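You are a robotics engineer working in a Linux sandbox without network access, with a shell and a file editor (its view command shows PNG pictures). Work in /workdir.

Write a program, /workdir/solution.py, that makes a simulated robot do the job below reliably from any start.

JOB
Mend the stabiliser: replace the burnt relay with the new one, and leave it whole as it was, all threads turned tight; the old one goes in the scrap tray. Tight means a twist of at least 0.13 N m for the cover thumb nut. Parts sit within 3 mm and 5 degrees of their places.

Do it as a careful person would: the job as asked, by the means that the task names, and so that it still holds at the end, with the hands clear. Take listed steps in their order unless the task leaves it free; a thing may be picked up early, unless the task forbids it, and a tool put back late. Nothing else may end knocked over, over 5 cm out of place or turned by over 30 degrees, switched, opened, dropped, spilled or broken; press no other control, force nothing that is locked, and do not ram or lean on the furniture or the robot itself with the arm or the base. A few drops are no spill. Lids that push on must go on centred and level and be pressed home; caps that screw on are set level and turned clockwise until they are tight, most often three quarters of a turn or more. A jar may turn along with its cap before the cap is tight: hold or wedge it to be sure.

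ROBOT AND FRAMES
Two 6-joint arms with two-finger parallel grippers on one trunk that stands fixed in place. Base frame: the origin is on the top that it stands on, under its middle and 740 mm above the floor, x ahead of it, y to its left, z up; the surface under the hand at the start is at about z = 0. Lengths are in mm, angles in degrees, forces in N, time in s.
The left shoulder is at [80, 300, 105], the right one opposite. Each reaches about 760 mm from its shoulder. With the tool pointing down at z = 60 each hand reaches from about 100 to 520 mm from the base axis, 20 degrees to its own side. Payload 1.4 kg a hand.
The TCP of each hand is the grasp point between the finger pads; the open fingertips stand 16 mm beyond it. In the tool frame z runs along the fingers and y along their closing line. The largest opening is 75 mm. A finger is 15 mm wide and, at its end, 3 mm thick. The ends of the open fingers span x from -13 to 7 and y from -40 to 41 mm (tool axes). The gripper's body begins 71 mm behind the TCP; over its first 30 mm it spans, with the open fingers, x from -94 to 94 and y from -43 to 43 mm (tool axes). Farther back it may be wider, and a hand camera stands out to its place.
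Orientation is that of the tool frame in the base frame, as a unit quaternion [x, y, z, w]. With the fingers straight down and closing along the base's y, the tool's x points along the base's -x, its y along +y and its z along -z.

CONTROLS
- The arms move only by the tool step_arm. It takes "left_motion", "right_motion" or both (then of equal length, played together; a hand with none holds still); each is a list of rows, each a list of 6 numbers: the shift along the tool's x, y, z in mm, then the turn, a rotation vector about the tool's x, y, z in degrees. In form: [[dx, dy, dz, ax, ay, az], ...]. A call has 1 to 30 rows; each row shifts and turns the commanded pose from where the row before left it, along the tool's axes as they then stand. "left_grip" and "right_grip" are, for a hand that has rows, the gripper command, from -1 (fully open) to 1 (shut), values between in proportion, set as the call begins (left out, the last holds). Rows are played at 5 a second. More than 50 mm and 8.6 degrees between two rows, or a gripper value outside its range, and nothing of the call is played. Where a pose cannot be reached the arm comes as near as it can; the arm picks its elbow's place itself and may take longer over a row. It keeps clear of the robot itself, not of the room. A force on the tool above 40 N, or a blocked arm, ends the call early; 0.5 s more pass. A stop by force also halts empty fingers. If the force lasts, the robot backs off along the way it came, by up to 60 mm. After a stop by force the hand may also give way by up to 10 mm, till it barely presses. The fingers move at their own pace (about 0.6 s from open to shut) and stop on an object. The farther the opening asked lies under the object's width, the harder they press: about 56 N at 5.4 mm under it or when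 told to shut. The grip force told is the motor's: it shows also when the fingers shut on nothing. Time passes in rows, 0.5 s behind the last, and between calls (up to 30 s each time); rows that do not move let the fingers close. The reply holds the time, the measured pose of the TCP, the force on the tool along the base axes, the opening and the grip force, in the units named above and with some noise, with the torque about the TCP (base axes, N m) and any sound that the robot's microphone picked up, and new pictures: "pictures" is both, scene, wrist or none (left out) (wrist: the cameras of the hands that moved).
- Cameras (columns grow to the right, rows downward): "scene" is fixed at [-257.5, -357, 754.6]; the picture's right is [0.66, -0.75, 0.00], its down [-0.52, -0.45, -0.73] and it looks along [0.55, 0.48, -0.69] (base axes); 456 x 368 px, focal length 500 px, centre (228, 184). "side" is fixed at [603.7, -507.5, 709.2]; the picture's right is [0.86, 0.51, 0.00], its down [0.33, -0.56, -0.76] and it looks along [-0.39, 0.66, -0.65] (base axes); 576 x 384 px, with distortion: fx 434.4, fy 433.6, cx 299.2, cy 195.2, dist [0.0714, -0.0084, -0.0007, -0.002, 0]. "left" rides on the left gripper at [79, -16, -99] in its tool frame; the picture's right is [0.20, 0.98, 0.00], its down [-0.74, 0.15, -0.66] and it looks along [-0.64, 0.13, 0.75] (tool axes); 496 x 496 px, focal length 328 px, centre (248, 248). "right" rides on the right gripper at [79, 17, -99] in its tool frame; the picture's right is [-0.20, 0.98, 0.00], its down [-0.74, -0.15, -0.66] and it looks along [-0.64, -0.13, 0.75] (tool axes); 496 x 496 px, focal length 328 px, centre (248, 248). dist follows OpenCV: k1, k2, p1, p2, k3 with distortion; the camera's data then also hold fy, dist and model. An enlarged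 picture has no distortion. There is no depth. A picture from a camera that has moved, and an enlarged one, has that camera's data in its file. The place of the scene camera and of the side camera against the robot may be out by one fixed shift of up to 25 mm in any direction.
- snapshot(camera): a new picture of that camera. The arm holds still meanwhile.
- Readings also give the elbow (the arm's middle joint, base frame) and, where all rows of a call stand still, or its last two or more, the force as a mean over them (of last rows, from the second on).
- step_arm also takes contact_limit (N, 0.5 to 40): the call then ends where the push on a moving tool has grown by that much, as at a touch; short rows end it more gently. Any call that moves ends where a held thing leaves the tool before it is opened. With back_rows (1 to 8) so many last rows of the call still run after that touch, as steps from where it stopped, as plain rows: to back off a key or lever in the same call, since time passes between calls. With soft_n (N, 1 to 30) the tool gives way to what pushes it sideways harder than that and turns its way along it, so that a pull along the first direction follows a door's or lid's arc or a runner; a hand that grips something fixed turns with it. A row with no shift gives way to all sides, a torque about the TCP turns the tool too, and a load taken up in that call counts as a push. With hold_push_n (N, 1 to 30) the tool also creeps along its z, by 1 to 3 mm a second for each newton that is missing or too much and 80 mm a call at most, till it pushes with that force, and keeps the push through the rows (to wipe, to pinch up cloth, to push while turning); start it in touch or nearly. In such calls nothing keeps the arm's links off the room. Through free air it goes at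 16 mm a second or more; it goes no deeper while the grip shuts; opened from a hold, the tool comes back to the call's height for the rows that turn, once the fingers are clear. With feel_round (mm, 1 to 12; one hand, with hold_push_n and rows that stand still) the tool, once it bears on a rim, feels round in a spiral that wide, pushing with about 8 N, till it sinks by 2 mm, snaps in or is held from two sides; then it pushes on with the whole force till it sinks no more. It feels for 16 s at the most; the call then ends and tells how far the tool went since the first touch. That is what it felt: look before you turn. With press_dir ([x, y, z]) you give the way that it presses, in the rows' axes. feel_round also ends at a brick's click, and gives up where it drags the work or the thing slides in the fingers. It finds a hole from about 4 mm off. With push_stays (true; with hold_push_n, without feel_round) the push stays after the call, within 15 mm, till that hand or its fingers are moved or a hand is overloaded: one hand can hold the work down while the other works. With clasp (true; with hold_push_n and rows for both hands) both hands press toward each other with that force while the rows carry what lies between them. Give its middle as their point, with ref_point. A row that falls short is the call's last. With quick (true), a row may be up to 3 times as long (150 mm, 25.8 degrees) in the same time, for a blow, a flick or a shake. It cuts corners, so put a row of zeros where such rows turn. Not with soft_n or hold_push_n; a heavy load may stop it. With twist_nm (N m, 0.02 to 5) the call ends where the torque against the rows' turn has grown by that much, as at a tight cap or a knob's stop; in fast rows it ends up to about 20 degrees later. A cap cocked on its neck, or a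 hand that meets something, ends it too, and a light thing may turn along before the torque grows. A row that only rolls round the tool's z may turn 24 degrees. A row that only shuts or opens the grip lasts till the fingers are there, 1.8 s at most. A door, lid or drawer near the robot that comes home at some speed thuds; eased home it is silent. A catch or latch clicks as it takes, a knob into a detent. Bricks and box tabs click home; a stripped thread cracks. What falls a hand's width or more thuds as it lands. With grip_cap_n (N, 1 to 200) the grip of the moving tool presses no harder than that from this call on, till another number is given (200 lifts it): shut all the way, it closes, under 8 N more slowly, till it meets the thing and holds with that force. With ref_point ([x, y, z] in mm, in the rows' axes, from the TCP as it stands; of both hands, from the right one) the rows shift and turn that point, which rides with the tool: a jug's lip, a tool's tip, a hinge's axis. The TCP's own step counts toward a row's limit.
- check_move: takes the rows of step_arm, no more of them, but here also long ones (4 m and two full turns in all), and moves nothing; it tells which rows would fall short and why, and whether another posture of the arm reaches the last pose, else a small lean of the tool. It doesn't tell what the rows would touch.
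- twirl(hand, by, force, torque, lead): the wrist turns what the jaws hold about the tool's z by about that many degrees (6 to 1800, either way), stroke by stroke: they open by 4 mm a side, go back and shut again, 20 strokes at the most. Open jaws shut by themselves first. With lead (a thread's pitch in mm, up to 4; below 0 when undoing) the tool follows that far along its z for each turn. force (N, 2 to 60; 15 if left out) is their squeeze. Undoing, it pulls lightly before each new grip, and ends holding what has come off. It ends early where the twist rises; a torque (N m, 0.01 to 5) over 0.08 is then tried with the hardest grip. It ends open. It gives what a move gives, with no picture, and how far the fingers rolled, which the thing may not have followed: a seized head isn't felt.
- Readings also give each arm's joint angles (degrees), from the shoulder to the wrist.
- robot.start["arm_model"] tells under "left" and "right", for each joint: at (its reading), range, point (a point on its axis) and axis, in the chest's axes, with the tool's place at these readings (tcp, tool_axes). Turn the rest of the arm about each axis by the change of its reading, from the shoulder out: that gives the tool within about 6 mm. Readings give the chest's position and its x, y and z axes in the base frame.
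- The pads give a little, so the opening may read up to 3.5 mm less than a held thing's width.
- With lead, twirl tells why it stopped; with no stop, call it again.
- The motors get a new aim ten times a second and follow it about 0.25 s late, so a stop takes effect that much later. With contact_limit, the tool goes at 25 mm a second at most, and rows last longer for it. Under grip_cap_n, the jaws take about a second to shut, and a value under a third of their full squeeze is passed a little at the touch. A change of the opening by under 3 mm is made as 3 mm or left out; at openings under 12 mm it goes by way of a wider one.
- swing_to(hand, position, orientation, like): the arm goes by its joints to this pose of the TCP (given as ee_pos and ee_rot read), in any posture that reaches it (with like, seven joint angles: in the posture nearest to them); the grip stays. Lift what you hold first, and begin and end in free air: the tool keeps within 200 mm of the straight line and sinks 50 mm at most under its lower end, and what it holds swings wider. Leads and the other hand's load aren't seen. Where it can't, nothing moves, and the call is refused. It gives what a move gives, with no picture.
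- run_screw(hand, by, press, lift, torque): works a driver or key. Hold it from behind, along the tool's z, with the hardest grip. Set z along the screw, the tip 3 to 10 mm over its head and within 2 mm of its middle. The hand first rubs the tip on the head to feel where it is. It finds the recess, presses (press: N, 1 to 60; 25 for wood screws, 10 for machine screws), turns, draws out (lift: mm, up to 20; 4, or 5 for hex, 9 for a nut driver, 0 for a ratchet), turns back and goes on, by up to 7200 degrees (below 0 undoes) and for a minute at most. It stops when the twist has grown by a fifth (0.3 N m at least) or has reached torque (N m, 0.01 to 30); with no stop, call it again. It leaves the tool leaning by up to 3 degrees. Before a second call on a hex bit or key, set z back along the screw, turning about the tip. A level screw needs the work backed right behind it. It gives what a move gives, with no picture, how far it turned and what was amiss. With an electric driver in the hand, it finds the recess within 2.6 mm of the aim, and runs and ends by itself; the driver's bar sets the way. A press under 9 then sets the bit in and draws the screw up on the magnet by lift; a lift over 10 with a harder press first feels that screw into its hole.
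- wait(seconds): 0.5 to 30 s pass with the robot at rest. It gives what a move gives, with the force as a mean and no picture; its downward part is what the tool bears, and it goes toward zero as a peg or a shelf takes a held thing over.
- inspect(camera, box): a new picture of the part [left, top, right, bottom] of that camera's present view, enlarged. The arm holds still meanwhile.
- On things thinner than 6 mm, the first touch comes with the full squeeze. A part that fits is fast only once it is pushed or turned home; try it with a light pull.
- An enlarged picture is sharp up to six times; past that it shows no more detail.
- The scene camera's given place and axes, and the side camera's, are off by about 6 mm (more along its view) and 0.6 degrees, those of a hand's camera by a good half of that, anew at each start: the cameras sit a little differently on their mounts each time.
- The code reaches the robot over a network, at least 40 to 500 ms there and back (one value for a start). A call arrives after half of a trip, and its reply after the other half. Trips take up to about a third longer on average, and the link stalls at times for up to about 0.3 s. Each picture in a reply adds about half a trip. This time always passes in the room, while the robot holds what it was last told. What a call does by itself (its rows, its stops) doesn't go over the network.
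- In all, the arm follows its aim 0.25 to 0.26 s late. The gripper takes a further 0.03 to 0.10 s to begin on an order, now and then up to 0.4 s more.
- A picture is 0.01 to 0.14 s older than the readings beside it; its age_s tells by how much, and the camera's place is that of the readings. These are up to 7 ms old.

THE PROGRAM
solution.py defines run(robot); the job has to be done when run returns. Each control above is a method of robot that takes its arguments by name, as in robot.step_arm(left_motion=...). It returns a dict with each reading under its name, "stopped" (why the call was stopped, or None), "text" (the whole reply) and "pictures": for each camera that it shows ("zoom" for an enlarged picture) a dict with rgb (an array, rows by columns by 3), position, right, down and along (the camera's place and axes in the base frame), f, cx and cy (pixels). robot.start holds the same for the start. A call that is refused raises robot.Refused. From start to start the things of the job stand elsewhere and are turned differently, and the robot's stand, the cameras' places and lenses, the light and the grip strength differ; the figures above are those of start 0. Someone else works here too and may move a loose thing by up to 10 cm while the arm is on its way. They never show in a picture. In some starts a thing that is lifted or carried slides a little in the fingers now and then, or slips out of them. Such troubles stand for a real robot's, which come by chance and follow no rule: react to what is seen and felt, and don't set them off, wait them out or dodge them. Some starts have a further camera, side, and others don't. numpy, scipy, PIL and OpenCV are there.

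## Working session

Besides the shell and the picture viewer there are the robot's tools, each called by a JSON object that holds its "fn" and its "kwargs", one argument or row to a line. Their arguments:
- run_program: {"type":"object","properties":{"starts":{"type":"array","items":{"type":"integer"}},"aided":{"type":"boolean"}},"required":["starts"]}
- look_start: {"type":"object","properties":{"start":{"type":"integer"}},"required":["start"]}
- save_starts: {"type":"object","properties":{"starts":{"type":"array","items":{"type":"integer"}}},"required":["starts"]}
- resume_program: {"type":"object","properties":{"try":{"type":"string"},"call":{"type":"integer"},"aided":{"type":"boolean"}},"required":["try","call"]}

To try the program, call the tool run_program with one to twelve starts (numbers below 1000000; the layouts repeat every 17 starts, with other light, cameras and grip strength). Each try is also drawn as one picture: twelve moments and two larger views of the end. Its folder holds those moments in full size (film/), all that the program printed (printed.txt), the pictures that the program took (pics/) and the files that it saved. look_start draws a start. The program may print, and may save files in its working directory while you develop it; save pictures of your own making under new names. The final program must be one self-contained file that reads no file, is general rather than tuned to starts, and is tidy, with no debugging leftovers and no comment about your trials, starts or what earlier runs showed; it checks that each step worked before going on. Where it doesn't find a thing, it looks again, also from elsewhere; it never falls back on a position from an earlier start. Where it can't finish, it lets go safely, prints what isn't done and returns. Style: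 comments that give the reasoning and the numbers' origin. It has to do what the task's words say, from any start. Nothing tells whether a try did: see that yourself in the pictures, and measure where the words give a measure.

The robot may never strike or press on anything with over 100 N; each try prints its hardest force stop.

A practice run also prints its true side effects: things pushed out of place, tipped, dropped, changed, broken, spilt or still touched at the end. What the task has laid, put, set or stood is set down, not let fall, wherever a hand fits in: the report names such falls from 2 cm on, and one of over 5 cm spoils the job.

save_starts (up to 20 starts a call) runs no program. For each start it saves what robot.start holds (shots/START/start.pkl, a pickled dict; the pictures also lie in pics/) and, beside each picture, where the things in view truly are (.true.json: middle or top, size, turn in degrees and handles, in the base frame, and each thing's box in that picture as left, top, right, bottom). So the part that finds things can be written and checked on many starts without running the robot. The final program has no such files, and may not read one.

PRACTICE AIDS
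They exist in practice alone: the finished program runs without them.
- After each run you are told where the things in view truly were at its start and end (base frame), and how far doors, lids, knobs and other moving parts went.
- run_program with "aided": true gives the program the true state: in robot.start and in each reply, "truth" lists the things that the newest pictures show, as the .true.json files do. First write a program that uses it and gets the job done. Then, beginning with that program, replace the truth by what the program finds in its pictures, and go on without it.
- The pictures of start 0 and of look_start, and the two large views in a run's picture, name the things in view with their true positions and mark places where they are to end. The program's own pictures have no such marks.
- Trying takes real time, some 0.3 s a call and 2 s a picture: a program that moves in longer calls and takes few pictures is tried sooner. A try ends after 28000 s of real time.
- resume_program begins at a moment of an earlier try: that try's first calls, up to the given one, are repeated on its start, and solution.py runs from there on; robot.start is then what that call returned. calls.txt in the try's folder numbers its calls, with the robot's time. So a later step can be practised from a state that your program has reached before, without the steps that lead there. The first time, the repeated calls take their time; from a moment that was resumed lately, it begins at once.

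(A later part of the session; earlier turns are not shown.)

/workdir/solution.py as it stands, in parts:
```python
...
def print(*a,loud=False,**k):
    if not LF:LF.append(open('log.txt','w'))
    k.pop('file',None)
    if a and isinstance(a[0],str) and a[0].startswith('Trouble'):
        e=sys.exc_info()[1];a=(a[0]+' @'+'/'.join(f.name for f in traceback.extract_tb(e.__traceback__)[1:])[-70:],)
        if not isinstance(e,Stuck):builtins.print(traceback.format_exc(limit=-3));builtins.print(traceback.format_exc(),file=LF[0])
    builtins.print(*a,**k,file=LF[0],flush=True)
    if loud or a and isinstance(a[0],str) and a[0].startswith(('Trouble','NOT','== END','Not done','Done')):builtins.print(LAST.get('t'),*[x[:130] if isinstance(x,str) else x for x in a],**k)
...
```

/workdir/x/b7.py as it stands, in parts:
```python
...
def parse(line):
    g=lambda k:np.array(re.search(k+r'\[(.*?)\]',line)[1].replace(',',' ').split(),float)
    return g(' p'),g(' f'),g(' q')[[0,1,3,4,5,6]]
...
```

{"fn": "run_program", "kwargs": {
  "starts": [180,165,181,178,186,172],
  "aided": true
}}

```text
start 180: the program ran to its end; ended at 1650 s after 1042 calls; force stops 0; side effects: none; picture: runs/070_start180/film.png
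truly, at the start (base frame, mm): stabiliser cover middle [203.0, 60.0, 99.0], turned -90.0 degrees; new relay middle [263.0, 338.0, 18.0], turned 153.0 degrees; cover thumb nut middle [239.0, -12.0, 129.0], turned -90.0 degrees; cover thumb nut middle [167.0, 132.0, 129.0], turned -90.0 degrees; scrap top [188.0, -170.0, 4.0], turned -90.0 degrees; relay holder middle [173.0, 260.0, 10.0], turned -90.0 degrees; leaflet middle [515.0, 53.0, 133.0], turned -93.0 degrees; scrap tray middle [188.0, -170.0, 13.0], turned -90.0 degrees; voltage stabiliser middle [203.0, 60.0, 67.0], turned -90.0 degrees
truly, at the end (base frame, mm): stabiliser cover middle [203.0, 61.0, 99.0], turned -90.0 degrees; new relay middle [192.0, 14.0, 81.0], turned -89.0 degrees; cover thumb nut middle [239.0, -12.0, 128.0], turned 106.0 degrees; cover thumb nut middle [167.0, 132.0, 129.0], turned 46.0 degrees; burnt relay middle [185.0, -167.0, 22.0], turned -150.0 degrees; scrap top [188.0, -169.0, 4.0], turned -90.0 degrees; relay holder middle [172.0, 259.0, 10.0], turned -90.0 degrees; scrap tray middle [188.0, -169.0, 13.0], turned -90.0 degrees; voltage stabiliser middle [203.0, 60.0, 67.0], turned -90.0 degrees; leaflet middle [515.0, 53.0, 133.0], turned -93.0 degrees
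262.0 DROP first nut undo/lift/move
263.6 Trouble: the first nut slipped out of the fingers. @<lambda>/undo/lift/move/follow/trace/play/play/play
382.1 Trouble: INJECTED undo. @<lambda>/undo/stroke
487.8 DROP second nut undo/lift/move
489.5 Trouble: the second nut slipped out of the fingers. @<lambda>/undo/lift/move/follow/trace/play/play/play
758.1 Trouble: the new relay doesn't show in its place. @plug/fetch/pick/confirm
1112.6 DROP first nut screw_on/insert/lower
1114.4 Trouble: the first nut slipped out of the fingers. @<lambda>/screw_on/insert/w/lower/follow/trace/play/play/play
1404.2 Trouble: INJECTED screw. @<lambda>/screw_on/stroke
1650.3 == END call 1042 t 1650.3 real 2063

start 165: the program ran to its end; ended at 1517 s after 1019 calls; force stops 0; side effects: none; picture: runs/070_start165/film.png
truly, at the start (base frame, mm): stabiliser cover middle [253.0, 10.0, 99.0], turned -90.0 degrees; new relay middle [104.0, 117.0, 18.0], turned 0.0 degrees; cover thumb nut middle [289.0, -62.0, 129.0], turned -90.0 degrees; cover thumb nut middle [217.0, 82.0, 129.0], turned -90.0 degrees; scrap top [238.0, -220.0, 4.0], turned -90.0 degrees; scrap tray middle [238.0, -220.0, 13.0], turned -90.0 degrees; relay holder middle [223.0, 210.0, 10.0], turned -90.0 degrees; leaflet middle [572.0, 52.0, 133.0], turned -71.0 degrees; voltage stabiliser middle [253.0, 10.0, 67.0], turned -90.0 degrees
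truly, at the end (base frame, mm): stabiliser cover middle [252.0, 10.0, 99.0], turned -90.0 degrees; cover thumb nut middle [289.0, -62.0, 128.0], turned 60.0 degrees; cover thumb nut middle [217.0, 82.0, 128.0], turned -101.0 degrees; burnt relay middle [239.0, -213.0, 22.0], turned 180.0 degrees; scrap top [238.0, -220.0, 4.0], turned -90.0 degrees; scrap tray middle [238.0, -220.0, 13.0], turned -90.0 degrees; relay holder middle [224.0, 212.0, 10.0], turned -90.0 degrees; voltage stabiliser middle [253.0, 10.0, 67.0], turned -90.0 degrees
242.1 DROP first nut undo/lift/move
243.7 Trouble: the first nut slipped out of the fingers. @<lambda>/undo/lift/move/follow/trace/play/play/play
348.2 Trouble: INJECTED undo. @<lambda>/undo/stroke
443.4 DROP second nut undo/lift/move
444.8 Trouble: the second nut slipped out of the fingers. @<lambda>/undo/lift/move/follow/trace/play/play/play
728.5 Trouble: the new relay slipped out of the fingers. @plug/fetch/leave/w/set_down/carry_over/go/follow/trace/play/play/play
1028.0 DROP first nut screw_on/insert/lower
1029.5 Trouble: the first nut slipped out of the fingers. @<lambda>/screw_on/insert/w/lower/follow/trace/play/play/play
1297.2 Trouble: INJECTED screw. @<lambda>/screw_on/stroke
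1516.7 == END call 1019 t 1516.7 real 1941

start 181: the program ran to its end; ended at 1801 s after 1035 calls; force stops 0; side effects: none; picture: runs/070_start181/film.png
truly, at the start (base frame, mm): stabiliser cover middle [253.0, -90.0, 99.0], turned -90.0 degrees; new relay middle [109.0, 83.0, 18.0], turned 164.0 degrees; cover thumb nut middle [289.0, -162.0, 129.0], turned -90.0 degrees; cover thumb nut middle [217.0, -18.0, 129.0], turned -90.0 degrees; scrap top [238.0, -320.0, 4.0], turned -90.0 degrees; scrap tray middle [238.0, -320.0, 13.0], turned -90.0 degrees; voltage stabiliser middle [253.0, -90.0, 67.0], turned -90.0 degrees; relay holder middle [223.0, 110.0, 10.0], turned -90.0 degrees; leaflet middle [580.0, -45.0, 133.0], turned -87.0 degrees
truly, at the end (base frame, mm): stabiliser cover middle [253.0, -91.0, 99.0], turned -90.0 degrees; new relay middle [241.0, -136.0, 81.0], turned -90.0 degrees; cover thumb nut middle [289.0, -162.0, 128.0], turned 31.0 degrees; cover thumb nut middle [217.0, -18.0, 128.0], turned -148.0 degrees; burnt relay middle [242.0, -313.0, 22.0], turned -120.0 degrees; scrap top [238.0, -320.0, 4.0], turned -90.0 degrees; scrap tray middle [238.0, -320.0, 13.0], turned -90.0 degrees; relay holder middle [223.0, 110.0, 10.0], turned -90.0 degrees; voltage stabiliser middle [253.0, -90.0, 67.0], turned -90.0 degrees
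286.9 DROP first nut undo/lift/move
288.8 Trouble: the first nut slipped out of the fingers. @<lambda>/undo/lift/move/follow/trace/play/play/play
407.1 Trouble: INJECTED undo. @<lambda>/undo/stroke
509.1 DROP second nut undo/lift/move
510.8 Trouble: the second nut slipped out of the fingers. @<lambda>/undo/lift/move/follow/trace/play/play/play
1092.6 DROP first nut screw_on/insert/lower
1094.4 Trouble: the first nut slipped out of the fingers. @<lambda>/screw_on/insert/w/lower/follow/trace/play/play/play
1160.3 Trouble: the first nut slipped out of the fingers. @on/undo/put_aside/leave/w/set_down/w/lower/follow/trace/play/play/play
1530.8 Trouble: INJECTED screw. @<lambda>/screw_on/stroke
1800.7 == END call 1035 t 1800.7 real 2217

start 178: the program ran to its end; ended at 1657 s after 990 calls; force stops 0; side effects: none; picture: runs/070_start178/film.png
truly, at the start (base frame, mm): stabiliser cover middle [203.0, 10.0, 99.0], turned -90.0 degrees; new relay middle [329.0, -51.0, 18.0], turned -89.0 degrees; cover thumb nut middle [239.0, -62.0, 129.0], turned -90.0 degrees; cover thumb nut middle [167.0, 82.0, 129.0], turned -90.0 degrees; scrap top [188.0, -220.0, 4.0], turned -90.0 degrees; scrap tray middle [188.0, -220.0, 13.0], turned -90.0 degrees; relay holder middle [173.0, 210.0, 10.0], turned -90.0 degrees; leaflet middle [531.0, 65.0, 133.0], turned -94.0 degrees; voltage stabiliser middle [203.0, 10.0, 67.0], turned -90.0 degrees
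truly, at the end (base frame, mm): stabiliser cover middle [203.0, 11.0, 99.0], turned -90.0 degrees; new relay middle [191.0, -36.0, 81.0], turned -90.0 degrees; cover thumb nut middle [239.0, -62.0, 128.0], turned 77.0 degrees; cover thumb nut middle [167.0, 82.0, 128.0], turned -156.0 degrees; burnt relay middle [179.0, -208.0, 22.0], turned -152.0 degrees; scrap top [188.0, -219.0, 4.0], turned -90.0 degrees; scrap tray middle [188.0, -219.0, 13.0], turned -90.0 degrees; relay holder middle [170.0, 211.0, 10.0], turned -90.0 degrees; voltage stabiliser middle [203.0, 10.0, 67.0], turned -90.0 degrees; leaflet middle [531.0, 65.0, 133.0], turned -94.0 degrees
274.8 DROP first nut undo/lift/move
276.4 Trouble: the first nut slipped out of the fingers. @<lambda>/undo/lift/move/follow/trace/play/play/play
396.5 Trouble: INJECTED undo. @<lambda>/undo/stroke
502.0 DROP second nut undo/lift/move
503.8 Trouble: the second nut slipped out of the fingers. @<lambda>/undo/lift/move/follow/trace/play/play/play
619.4 Trouble: the cover slipped out of the fingers. @f/put_aside/leave/w/set_down/carry_over/go/follow/trace/play/play/play
1083.5 DROP first nut screw_on/insert/lower
1085.1 Trouble: the first nut slipped out of the fingers. @<lambda>/screw_on/insert/w/lower/follow/trace/play/play/play
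1392.0 Trouble: INJECTED screw. @<lambda>/screw_on/stroke
1657.0 == END call 990 t 1657.0 real 2126

start 186: the program ran to its end; ended at 1724 s after 1115 calls; force stops 0; side effects: none; picture: runs/070_start186/film.png
truly, at the start (base frame, mm): stabiliser cover middle [253.0, -90.0, 99.0], turned -90.0 degrees; new relay middle [94.0, 168.0, 18.0], turned 178.0 degrees; cover thumb nut middle [289.0, -162.0, 129.0], turned -90.0 degrees; cover thumb nut middle [217.0, -18.0, 129.0], turned -90.0 degrees; scrap top [238.0, -320.0, 4.0], turned -90.0 degrees; leaflet middle [470.0, -42.0, 133.0], turned -89.0 degrees; voltage stabiliser middle [253.0, -90.0, 67.0], turned -90.0 degrees; scrap tray middle [238.0, -320.0, 13.0], turned -90.0 degrees; relay holder middle [107.0, 120.0, 10.0], turned -87.0 degrees
truly, at the end (base frame, mm): stabiliser cover middle [253.0, -90.0, 99.0], turned -90.0 degrees; new relay middle [241.0, -136.0, 81.0], turned -90.0 degrees; cover thumb nut middle [289.0, -162.0, 128.0], turned 33.0 degrees; cover thumb nut middle [217.0, -18.0, 128.0], turned -156.0 degrees; burnt relay middle [245.0, -308.0, 22.0], turned 61.0 degrees; scrap top [239.0, -319.0, 4.0], turned -90.0 degrees; scrap tray middle [239.0, -319.0, 13.0], turned -90.0 degrees; voltage stabiliser middle [253.0, -90.0, 67.0], turned -90.0 degrees; relay holder middle [111.0, 116.0, 10.0], turned -87.0 degrees; leaflet middle [470.0, -42.0, 133.0], turned -89.0 degrees
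262.0 DROP first nut undo/lift/move
263.6 Trouble: the first nut slipped out of the fingers. @<lambda>/undo/lift/move/follow/trace/play/play/play
374.0 Trouble: INJECTED undo. @<lambda>/undo/stroke
467.7 DROP second nut undo/lift/move
469.2 Trouble: the second nut slipped out of the fingers. @<lambda>/undo/lift/move/follow/trace/play/play/play
1110.7 DROP first nut screw_on/insert/lower
1112.4 Trouble: the first nut slipped out of the fingers. @<lambda>/screw_on/insert/w/lower/follow/trace/play/play/play
1473.4 Trouble: INJECTED screw. @<lambda>/screw_on/stroke
1724.4 == END call 1115 t 1724.4 real 2188

start 172: the program ran to its end; ended at 1689 s after 1072 calls; force stops 1, the hardest at 40 N; side effects: none; picture: runs/070_start172/film.png
truly, at the start (base frame, mm): stabiliser cover middle [253.0, -90.0, 99.0], turned -90.0 degrees; new relay middle [22.0, -100.0, 18.0], turned -1.0 degrees; cover thumb nut middle [289.0, -162.0, 129.0], turned -90.0 degrees; cover thumb nut middle [217.0, -18.0, 129.0], turned -90.0 degrees; scrap top [238.0, -320.0, 4.0], turned -90.0 degrees; scrap tray middle [238.0, -320.0, 13.0], turned -90.0 degrees; voltage stabiliser middle [253.0, -90.0, 67.0], turned -90.0 degrees; leaflet middle [493.0, -136.0, 133.0], turned -109.0 degrees; relay holder middle [223.0, 110.0, 10.0], turned -90.0 degrees
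truly, at the end (base frame, mm): stabiliser cover middle [253.0, -90.0, 99.0], turned -90.0 degrees; new relay middle [241.0, -136.0, 81.0], turned -90.0 degrees; cover thumb nut middle [289.0, -162.0, 128.0], turned 103.0 degrees; cover thumb nut middle [217.0, -18.0, 129.0], turned -179.0 degrees; burnt relay middle [243.0, -310.0, 22.0], turned 59.0 degrees; scrap top [239.0, -318.0, 4.0], turned -90.0 degrees; scrap tray middle [239.0, -318.0, 13.0], turned -90.0 degrees; relay holder middle [224.0, 109.0, 10.0], turned -90.0 degrees; voltage stabiliser middle [253.0, -90.0, 67.0], turned -90.0 degrees; leaflet middle [493.0, -136.0, 133.0], turned -109.0 degrees
252.7 DROP first nut undo/lift/move
254.2 Trouble: the first nut slipped out of the fingers. @<lambda>/undo/lift/move/follow/trace/play/play/play
369.0 Trouble: INJECTED undo. @<lambda>/undo/stroke
465.1 DROP second nut undo/lift/move
466.6 Trouble: the second nut slipped out of the fingers. @<lambda>/undo/lift/move/follow/trace/play/play/play
1044.3 DROP first nut screw_on/insert/lower
1045.8 Trouble: the first nut slipped out of the fingers. @<lambda>/screw_on/insert/w/lower/follow/trace/play/play/play
1437.6 Trouble: INJECTED screw. @<lambda>/screw_on/stroke
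1688.8 == END call 1072 t 1688.8 real 2205
```

```bash
cd /workdir && for s in 180 165 181 178 186 172; do echo "$s: $(grep -E '^   stroke' runs/070_start$s/log.txt | sed 's/np.float64//g' | awk '{t=$(NF-3); if (t<-0.42) c++; n++} END {print n, c+0}') $(grep tight runs/070_start$s/log.txt | grep -v == | tr '\n' ' ')"; done; grep -B12 -A6 "passed its limit" runs/070_start172/log.txt | cut -c1-190; sed -n '/INJECTED screw/,$p' runs/070_start178/log.txt | grep -v -E "confirm|identify" | cut -c1-150 | sed 's/np.float64//g' | head -24
```

```text
180: 52 0   tight True 0.06 0.29 20.8 1   tight True 0.07 0.38 20.8 8 
165: 53 0   tight True 0.08 0.36 20.0 1   tight True 0.06 0.29 20.7 2 
181: 53 0   tight True 0.07 0.31 19.4 22   tight True 0.08 0.32 20.3 1 
178: 53 0   tight True 0.08 0.43 20.0 1   tight True 0.07 0.29 19.2 15 
186: 52 0   tight True 0.06 0.34 19.8 1   tight True 0.06 0.31 20.2 0 
172: 52 0   tight True 0.08 0.31 19.1 19   tight True 0.06 0.39 19.1 11 
   [1054] identify scene cover [ 259.3 -135.2   45.6] 0.92 191 [252.4 -89.3  83.8] 0
   [1055] recover/find_again/find/study/confirm cover 0.86 174 [ 0.4  0.  -0.1 -0.  -0.1  0. ]
  found cover 1063.5 [252.7 -89.3  83.8] 0 truth ([253.0, -90.0, 99.0], -90.0, 0)
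   [1070] identify scene first nut [ 79.3 -35.2   0. ] 0.93 42 [ 77.9 -31.4  11.2] 90
   [1071] recover/find_again/find/study first nut 0.94 60 [ 0.  -0.4  1.5  0.5 -0.  -0. ]
   [1086] identify right first nut [ 77.9 -31.4   0. ] 0.94 60 [ 76.5 -30.6  11.2] 90
   [1087] recover/find_again/find/study/confirm first nut 0.93 60 [ 0.1 -0.  -0.  -0.   0.   0. ]
  found first nut 1070.6 [ 76.5 -30.5  11.2] 166 truth 
  move first nut left b95 [14.7  0.   4.2] [104.9  95.9  11.2]
   [1088] screw_on/fetch/pick/confirm first nut 0.97 68 [ 0.5 -0.7  0.6  0.2 -0.   0. ]
   lower screw_on/fetch/pick (1.5, 6) [-0.3  0.  -0.1] [-0.6  1.   1.4] [ 0.4 -3.4  0.4]
   [1089] screw_on/fetch/pick/confirm first nut 0.93 69 [ 0.1 -0.4 -0.5 -0.2 -0.2  0. ]
   ! 1110.6 stopped in row 1 (left hand): the force on the tool passed its limit at 40 N (the readings are from after the stop); the  screw_on/fetch/pick/rest
   [1090] ew_on/fetch/leave/set_down/carry_over/check_hold first nut 0.9 46 [ 0.1  0.1  0.6  0.   1.6 -0. ]
   [1091] ew_on/fetch/leave/set_down/carry_over/check_hold first nut 0.87 46 [-0.3  0.2  0.6  0.1  3.5 -0.1]
   lower screw_on/fetch/leave/set_down (-5, 4, 3) [ 0.4 -0.2 -0.2] [ 0.4 -0.1 -1.2] [-0.3 -1.8  7.1]
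  set down [104.9  95.9  11.2] 90
   [1092] screw_on/fetch/leave/examine/study first nut 0.99 69 [ 0.2  0.1  1.  -0.5 -0.2  0. ]
   [1107] identify left first nut [100.3  99.8   0. ] 0.99 70 [ 99.7 100.6  11.2] 90
Trouble: INJECTED screw. @<lambda>/screw_on/stroke
   stroke ((0.0), (0.0)) [ 0.1 -1.4  2.3] [-1.2 -3.   0.5] -0.04 20.8 0 []
   stroke ((116.0), (-116.0)) [ 3.7 -2.1  0.4] [ 2.3  2.3 -0.2] -0.06 19.5 -115 []
   stroke ((116.0), (-116.0)) [ 2.7 -2.  -0.2] [0.2 0.8 1.8] -0.07 19.5 -115 []
   stroke ((116.0), (-116.0)) [ 2.2 -1.6  0.6] [1.9 1.7 1.4] -0.08 19.5 -115 []
   stroke ((116.0), (-116.0)) [-0.7 -1.   0.6] [2.  3.2 1.1] -0.05 19.2 -115 []
   [1591] o/put_aside/leave/set_down/carry_over/check_hold second nut 0.78 48 [-0.9 -0.3 -0.3 -0.1  0.1  0. ]
   [1592] o/put_aside/leave/set_down/carry_over/check_hold second nut 0.81 47 [-2.  -0.1  0.9  0.   2.5 -0. ]
   lower /undo/put_aside/leave/set_down (-5, 4, 3) [ 0.4 -0.1  0. ] [-0.6 -0.8 -1. ] [-3.9 -1.3  4.2]
  set down [ 350. -250.    0.] 0
  move second nut right b0 [-0.  0. 19.] None
   lower screw_on/fetch/pick (1.5, 6) [ 0.1 -0.2  0.1] [-2.1 -1.3 -0.9] [0.5 0.1 0.2]
   [1596] screw_on/insert/carry_over/check_hold second nut 0.88 49 [-0.8 -0.2 -0.3 -0.   0.2 -0. ]
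   [1597] screw_on/insert/carry_over/check_hold second nut 0.92 49 [-1.3 -0.2  0.2 -0.   1.3 -0. ]
   [1599] screw_on/insert/check_hold second nut 0.93 51 [-0.1  0.   0.1 -0.   0.2 -0. ]
   [1600] screw_on/insert/check_hold second nut 0.92 50 [-0.5  0.1  0.5 -0.   1.  -0. ]
   lower screw_on/insert (8, 5, 11) [0.1 0.1 0.1] [ 0.1 -0.6  6.4] [2.5 5.9 2.9]
   stroke ((-116.0), (116.0), 30) [ 0.6 -1.1 -1.1] [3.2 1.  1. ] 0.06 19.5 114 []
   stroke ((-116.0), (116.0), 30) [ 1.1 -1.8 -0.9] [2.1 1.8 2.5] 0.05 19.5 114 []
   stroke ((-116.0), (116.0), 30) [ 0.7 -1.8 -1.1] [2.1 1.6 0.8] 0.1 19.5 114 []
   stroke ((-116.0), (116.0), 30) [ 1.  -1.6 -1.3] [3.6 3.3 0.8] 0.07 19.5 115 []
   stroke ((-116.0), (116.0), 30) [ 0.6 -1.3 -0.6] [1.8 3.  2. ] 0.08 19.5 114 []
   stroke ((-116.0), (116.0), 30) [ 0.6 -1.4  0.5] [4.  3.2 1.7] 0.05 19.5 115 []
   stroke ((-116.0), (116.0), 30) [ 1.  -1.1 -0.3] [0.5 0.  0.1] 0.08 19.8 114 []
```

```bash
cd /workdir && cat src/a_geom.py src/b_vision.py
```

```text
"""Mends the stabiliser: undoes its two thumb nuts, takes the cover off, pulls the burnt relay and
lays it in the scrap tray, plugs the new one in, puts the cover back and tightens the nuts.

The things are found by fitting their outlines to the pictures. The arms' readings are out by
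degrees, so the stabiliser first serves as a target to calibrate them, and every grasp and every
insertion is aimed once more with the camera on the hand that does it. Each step checks its own
outcome; after any trouble the hands draw back, look for what is lost and begin the step anew.
"""

import cv2
import numpy as np
from scipy import ndimage
from scipy.optimize import least_squares
from scipy.spatial.transform import Rotation

# ---------------------------------------------------------------- geometry
# Poses are 4 x 4 matrices, lengths are in mm and angles in degrees. Most of these helpers also
# take whole arrays, so that thousands of poses can be weighed at once.

EX, EY, EZ = np.eye(3)
norm, inv = np.linalg.norm, np.linalg.inv


def unit(v):
    v = np.asarray(v, float)
    return v / (norm(v, axis=-1, keepdims=True) + 1e-12)


def vector(x=0.0, y=0.0, z=0.0):
    return np.stack(np.broadcast_arrays(x, y, z), -1).astype(float)


def grid(*axes):
    """Every combination of the values, as one flat array for each axis."""
    return [a.ravel().astype(float) for a in np.meshgrid(*axes, indexing="ij")]


def turn(v):
    v = np.radians(np.asarray(v, float))
    return Rotation.from_rotvec(v.reshape(-1, 3)).as_matrix().reshape(v.shape + (3,))


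def rotvec(R):
    R = np.asarray(R)[..., :3, :3]
    return np.degrees(Rotation.from_matrix(R.reshape(-1, 3, 3)).as_rotvec()).reshape(R.shape[:-1])


def pose(p=(0, 0, 0), R=np.eye(3)):
    p, R = np.asarray(p, float), np.asarray(R)[..., :3, :3]
    T = np.zeros(np.broadcast_shapes(p.shape[:-1], R.shape[:-2]) + (4, 4))
    T[..., :3, :3], T[..., :3, 3], T[..., 3, 3] = R, p, 1
    return T


def place(T):
    return T[..., :3, 3]


def shift(x=0.0, y=0.0, z=0.0):
    return pose(vector(x, y, z))


def spin(x=0.0, y=0.0, z=0.0):
    return pose(R=turn(vector(x, y, z)))


def screw(d):
    """The pose with the shift d[:3] and the rotation vector d[3:]."""
    d = np.asarray(d, float)
    return pose(d[..., :3], turn(d[..., 3:]))


def unscrew(T):
    return np.concatenate([place(T), rotvec(T)], -1)


def carry(T, X):
    X = np.asarray(X, float)
    return X @ np.swapaxes(T[..., :3, :3], -1, -2) + (T[..., None, :3, 3] if X.ndim > 1 else place(T))


def heading(v):
    return np.degrees(np.arctan2(v[..., 1], v[..., 0]))


def bearing(angle):
    return vector(np.cos(np.radians(angle)), np.sin(np.radians(angle)))


def wrap(angle, period=360.0):
    return (angle + period / 2) % period - period / 2


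def between(a, b):
    return np.degrees(np.arccos(np.clip((unit(a) * unit(b)).sum(-1), -1, 1)))


def corners(low, high, bevel=0.0):
    """The corners of a box; with bevel, those of a box whose edges are cut back by that much."""
    middle, half = np.add(high, low) / 2, np.subtract(high, low) / 2
    signs = vector(*grid(*[(-1, 1)] * 3))
    return np.vstack([middle + signs * (half - bevel * (1 - axis)) for axis in np.eye(3)[:3 if bevel else 1]])


# ------------------------------------------------------- pictures and edges

class View:
    """A picture with its pinhole camera; T takes camera axes to the base frame."""

    def __init__(self, picture):
        self.rgb = cv2.GaussianBlur(picture["rgb"].astype(np.float32), (0, 0), 0.6)
        self.h, self.w = self.rgb.shape[:2]
        self.f = picture["f"]
        # The given centre counts from the picture's corner, numpy from the first pixel's middle.
        self.c = np.array([picture["cx"], picture["cy"]]) - 0.5
        if picture.get("dist") is not None:
            K = np.array([[self.f, 0, self.c[0]], [0, picture.get("fy", self.f), self.c[1]], [0, 0, 1]])
            square = K.copy()
            square[1, 1] = self.f
            self.rgb = cv2.undistort(self.rgb, K, np.array(picture["dist"], float), None, square)
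        axes = np.array([picture["right"], picture["down"], picture["along"]], float).T
        self.T = pose(picture["position"], Rotation.from_matrix(axes).as_matrix())
        self.hidden = np.zeros((self.h, self.w), np.uint8)

    def pixel(self, Xc):
        return Xc[..., :2] / np.maximum(Xc[..., 2:], 1e-3) * self.f + self.c

    def project(self, X):
        return self.pixel(carry(inv(self.T), X))

    def shows(self, uv, margin=2):
        u, v = uv[..., 0], uv[..., 1]
        ok = (u > margin) & (v > margin) & (u < self.w - 1 - margin) & (v < self.h - 1 - margin)
        return ok & (self.hidden[np.clip(v, 0, self.h - 1).astype(int), np.clip(u, 0, self.w - 1).astype(int)] == 0)

    def hide(self, X):
        """Marks what lies within the outline of the points X, or within a third of a degree of it."""
        outline = cv2.convexHull(np.int32(np.clip(self.project(X), -5000, 5000)))
        cv2.fillConvexPoly(self.hidden, outline, 1)
        cv2.polylines(self.hidden, [outline], True, 1, 2 * int(self.f / 164) + 1)

    def colour(self, uv):
        uv = np.asarray(uv, np.float32)
        flat = uv.reshape(-1, uv.shape[-2], 2) if uv.ndim > 2 else uv.reshape(-1, 1, 2)
        out = cv2.remap(self.rgb, flat[..., 0], flat[..., 1], cv2.INTER_LINEAR, borderMode=cv2.BORDER_REPLICATE)
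        return out.reshape(uv.shape[:-1] + (3,))


# What an edge's inner side has more of than its outer side, as weights on the logarithms of red,
# green and blue. Ratios of colours don't change with the light's strength or the camera's cast.
ANY = (0.0, 0.0, 0.0)
BLUE = (-0.9, 0.0, 0.9)
YELLOW = (0.7, 0.2, -0.9)
RED = (1.2, -1.2, 0.0)
DARK = (-0.4, -0.4, -0.4)
LIGHT = (0.4, 0.4, 0.4)
WHITE = (-0.3, 0.0, 1.0)


def edge(points, tangents, inward, cue=ANY, weight=1.0):
    """Edge samples as rows: place, direction, a way to the inner side, colour cue, weight."""
    n = len(points)
    columns = [points, unit(tangents), unit(inward), cue]
    return np.c_[tuple(np.broadcast_to(c, (n, 3)) for c in columns) + (np.full(n, weight),)]


def line(a, b, inward=EZ, cue=ANY, weight=1.0, step=4.0):
    a, b = np.asarray(a, float), np.asarray(b, float)
    n = max(2, int(norm(b - a) / step))
    return edge(a + np.outer((np.arange(n) + 0.5) / n, b - a), b - a, inward, cue, weight)


def frame(low, high, z, cue, step):
    """A level rectangle."""
    points = vector(*np.array([low, (high[0], low[1]), high, (low[0], high[1])]).T, z)
    return np.vstack([line(a, b, np.cross(EZ, b - a), cue, 1, step) for a, b in zip(points, np.roll(points, -1, 0))])


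def ring(centre, radius, cue=ANY, weight=1.0, n=24):
    """A level circle."""
    out = bearing(np.arange(n) * 360 / n)
    return edge(centre + radius * out, np.cross(EZ, out), -out, cue, weight)


def rod(eye, centre, radius, low, high, cue=ANY, weight=1.0, step=3.0):
    """The two outlines of an upright cylinder."""
    gap = np.r_[eye[:2] - centre[:2], 0]
    angle = np.degrees(np.arccos(min(1.0, radius / max(norm(gap), 1e-6))))
    sides = [bearing(heading(gap) + s * angle) for s in (-1, 1)]
    foot = np.r_[centre[:2], 0]
    return np.vstack([line(foot + radius * s + low * EZ, foot + radius * s + high * EZ, -s, cue, weight, step)
                      for s in sides])


def block(eye, low, high, cue, step):
    """The edges of a box that show from eye: outlines with the cue, and creases, which are
    fainter, with none and with less weight."""
    corner = np.array([low, high], float)
    faces = [(a, s) for a in range(3) for s in (0, 1)]
    seen = {(a, s): (eye[a] - corner[s, a]) * (2 * s - 1) > 0 for a, s in faces}
    rows = [np.zeros((0, 13))]
    for f in faces:
        for g in faces:
            if f[0] < g[0] and (seen[f] or seen[g]):
                ends = corner.copy()
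                ends[:, f[0]], ends[:, g[0]] = corner[f[1], f[0]], corner[g[1], g[0]]
                inward = np.eye(3)[f[0]] * (1 - 2 * f[1]) + np.eye(3)[g[0]] * (1 - 2 * g[1])
                rows.append(line(*ends, inward, *(ANY, 0.4) if seen[f] == seen[g] else (cue, 1), step))
    return np.vstack(rows)


def drum(centre, radius, low, high):
    """Points around both ends of an upright cylinder."""
    angle, z = grid(np.arange(0, 360, 10), (low, high))
    return centre + radius * bearing(angle) + vector(z=z)


def outline(eye, points, cue=ANY, weight=1.0, step=4.0):
    """The outline, as seen from eye, of the convex body that has these corners."""
    middle = points.mean(0)
    flat = (points - eye) @ np.linalg.svd((middle - eye)[None])[2].T
    loop = points[cv2.convexHull(np.float32(1000 * flat[:, 1:] / flat[:, :1]), returnPoints=False).ravel()]
    sides = np.roll(loop, -1, 0) - loop
    run = np.r_[0, np.cumsum(norm(sides, axis=1))]
    at = np.arange(step / 2, run[-1], step)
    k = np.searchsorted(run, at) - 1
    samples = loop[k] + unit(sides[k]) * (at - run[k])[:, None]
    return edge(samples, sides[k], middle - samples, cue, weight)


def blocked(points, eye, boxes):
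    """Which of the points have one of the boxes (low, high) in their line of sight."""
    d = eye - points[:, None]
    d = np.where(abs(d) < 1e-9, 1e-9, d)
    low, high = np.array(boxes, float).transpose(1, 0, 2)
    a, b = (low + 0.2 - points[:, None]) / d, (high - 0.2 - points[:, None]) / d
    enter, leave = np.minimum(a, b).max(2), np.maximum(a, b).min(2)
    return ((enter < leave) & (leave > 0) & (enter < 1)).any(1)


def unhidden(edges, eye, *boxes):
    return edges[~blocked(edges[:, :3], eye, boxes)]


def apart(edges, eye, *boxes):
    """The samples that have none of the boxes before them or behind them."""
    edges = unhidden(edges, eye, *boxes)
    return unhidden(edges, 2 * edges[:, None, :3] - eye, *boxes)


def edge_profiles(view, T, edges, reach):
    """For an object at T in camera axes: how much each sample's surroundings look like its edge,
    up to reach pixels to either side, and how the sample moves with a screw of the object."""
    X = carry(T, edges[:, :3])
    uv = view.pixel(X)
    along = view.pixel(X + 0.01 * edges[:, 3:6] @ T[:3, :3].T) - uv
    # An edge that runs away from the camera counts for as much of its length as shows.
    shown = np.minimum(norm(along, axis=1) * X[:, 2] / (0.01 * view.f), 1)
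    keep = (X[:, 2] > 20) & view.shows(uv) & (shown > 0.2)
    edges, X, uv, along, shown = edges[keep], X[keep], uv[keep], unit(along[keep]), shown[keep]
    if not len(edges):
        return None
    normal = along[:, ::-1] * [1, -1]
    inward = view.pixel(X + 0.01 * edges[:, 6:9] @ T[:3, :3].T) - uv
    normal *= np.where((normal * inward).sum(1) < 0, -1, 1)[:, None]
    at = uv[:, None] + np.arange(-reach - 1, reach + 2)[None, :, None] * normal[:, None]
    strip = sum(view.colour(at + k * along[:, None]) for k in (-1.5, 0, 1.5)) / 3
    slope = (strip[:, 2:] - strip[:, :-2]) / 2
    # Adding 12 grey levels keeps the grain of dark parts from counting as contrast.
    contrast = slope / (ndimage.uniform_filter1d(strip, 7, axis=1)[:, 1:-1] + 12)
    cue = edges[:, None, 9:12]
    score = np.where(cue.any(2), (contrast * cue).sum(2), np.sqrt((contrast ** 2).mean(2)))
    score = np.maximum(score, 0) * view.shows(at[:, 1:-1], 1)
    g = np.c_[normal, -(normal * X[:, :2]).sum(1) / X[:, 2]] * (view.f / X[:, 2:]) @ T[:3, :3]
    J = np.c_[g, np.cross(edges[:, :3], g) * np.pi / 180]
    return score, norm(slope, axis=2), J, edges[:, 12] * shown, uv, normal


def edge_offsets(score, steep, gate):
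    """The best edge near each sample: its offset in pixels and how far it can be trusted."""
    n, width = score.shape
    rows, offsets = np.arange(n), np.arange(width) - width // 2
    strength = score / (score + 0.05)
    peak = np.zeros_like(score, bool)
    peak[:, 2:-2] = (score[:, 2:-2] >= score[:, 1:-3]) & (score[:, 2:-2] > score[:, 3:-1])
    merit = peak * strength * np.exp(-0.5 * (offsets / gate) ** 2)
    k = np.clip(merit.argmax(1), 2, width - 3)
    trust = np.where((merit.max(1) > 0) & (score[rows, k] > 0.012), strength[rows, k], 0.0)
    # The place comes from the plain slope, which doesn't lean to the darker side as contrast does.
    k = k - 1 + np.stack([steep[rows, k + i] for i in (-1, 0, 1)], 1).argmax(1)
    a, b, c = (steep[rows, k + i] for i in (-1, 0, 1))
    return offsets[k] + np.clip(0.5 * (a - c) / np.minimum(a - 2 * b + c, -1e-6), -0.7, 0.7), trust


class Fit:
    """An object's pose T, the weight of its edge samples that are in sight (count), the share of
    that which was found (quality), and the covariance of a screw applied in the object's own axes."""

    def __init__(self, T, count=0.0, quality=0.0, cov=None):
        self.T, self.count, self.quality, self.cov = T, count, quality, cov
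        # A few samples may well lie on other things' edges, and a third of many do so by chance.
        self.merit = quality * min(1.0, count / 35) ** 0.5
        self.evidence = count * (quality - 0.35)


def fit_edges(views, shape, T, spread, search=True):
    """Moves the pose T until the edges shape(eye) lie on edges in the views.
    spread holds the pose's uncertainty: six standard deviations, or their covariance."""
    spread = np.asarray(spread, float)
    cov = np.diag(spread ** 2) if spread.ndim == 1 else spread
    root = np.linalg.cholesky(cov + 1e-8 * np.eye(6))
    start = T

    def gather(reach):
        parts = []
        for view in views:
            local = inv(view.T) @ T
            parts.append(edge_profiles(view, local, shape(inv(local)[:3, 3]), reach))
        parts = [p for p in parts if p is not None]
        return [np.concatenate(c) for c in zip(*parts)] if parts else None

    found = gather(6)
    if found is None:
        return Fit(T)
    if search:
        # The offsets are nearly linear in the screw, so thousands of poses can be scored by
        # looking up profiles taken once. The profiles get sharper as the swarm contracts.
        rng = np.random.default_rng(0)
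        reach = int(np.clip(3 * np.median(norm(found[2] @ root, axis=1)) + 6, 8, 110))
        score, _, J, weight = gather(reach)[:4]
        strength, A, rows = score / (score + 0.05), J @ root, np.arange(len(J))[:, None]
        swarm = rng.normal(size=(3000, 6)) * 1.2
        for blur in np.geomspace(max(reach / 9, 1.5), 1.0, 9):
            ramp = np.exp(-0.5 * (np.arange(-int(3 * blur), int(3 * blur) + 1) / blur) ** 2)
            near = np.exp(ndimage.grey_dilation(np.log(strength + 1e-3), structure=np.log(ramp)[None]))
            near[:, [0, -1]] = 0.15
            index = np.clip(np.rint(A @ swarm.T) + reach, 0, 2 * reach).astype(int)
            merit = weight @ near[rows, index] / weight.sum() - 0.003 * (swarm ** 2).sum(1)
            elite = swarm[np.argsort(-merit)[:40]]
            jitter = np.linalg.cholesky(inv(A.T @ A / len(A) / (0.55 * blur) ** 2 + 4 * np.eye(6)))
            swarm = np.vstack([elite, np.repeat(elite, 30, 0) + rng.normal(size=(1200, 6)) @ jitter.T])
        T = T @ screw(root @ elite[0])
    for gate in (4.0, 3.0, 2.0, 1.5, 1.5):
        found = gather(10)
        if found is None:
            return Fit(T)
        score, steep, J, weight = found[:4]
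        offset, trust = edge_offsets(score, steep, gate)
        prior, step = inv(root @ root.T), np.zeros(6)
        for _ in range(5):
            # Neighbouring samples err alike, so each counts as if it were good to 1 pixel only.
            w = weight * trust / (1 + ((offset - J @ step) / (0.4 * gate)) ** 2) ** 2
            H = J.T @ (w[:, None] * J) + prior
            step = np.linalg.solve(H, J.T @ (w * offset) - prior @ unscrew(inv(start) @ T))
        T = T @ screw(step)
    # A sample counts as found within 1.2 pixels, or within the 0.4 mm that the shapes are good to.
    good = (trust > 0) & (abs(offset - J @ step) < np.maximum(1.2, 0.4 * norm(J[:, :3], axis=1)))
    return Fit(T, weight.sum(), weight[good].sum() / weight.sum(), inv(H))
```

```bash
cd /workdir && cp -r src old/src_070 && cat src/[a-y]_*.py > solution.py && python3 -m py_compile solution.py && awk 'length>120' solution.py | wc -l; python3 -m pyflakes solution.py 2>&1 | head; grep -n -i -E "truth|aided|debug|open\(|pickle|start [0-9]|trial|print\(" solution.py; python3 - <<'EOF'
import ast,re
s=open('/workdir/solution.py').read();t=ast.parse(s)
names=[n.name for n in ast.walk(t) if isinstance(n,(ast.FunctionDef,ast.ClassDef))]+[x.id for n in t.body if isinstance(n,ast.Assign) for y in n.targets for x in ast.walk(y) if isinstance(x,ast.Name)]
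print([n for n in names if len(re.findall(r'\b'+n+r'\b',s))<2])
EOF
```

```text
0
python3.13: No module named pyflakes
2322:                print(f"Trouble: {trouble}.")
2343:            print("Not done:", ", ".join(words for words, _ in steps[k:]) + ".")
2345:    print("Done.")
['__getitem__', '__contains__']
```

```bash
cd /workdir && cat src/[a-y]_*.py | cmp - solution.py && echo "clean build" && wc -l solution.py && python3 -m py_compile solution.py && echo compiled && grep -n -i -E "truth|debug|open\(|pickle|start [0-9]|trial" solution.py | head
```

```text
clean build
2345 solution.py
compiled
```

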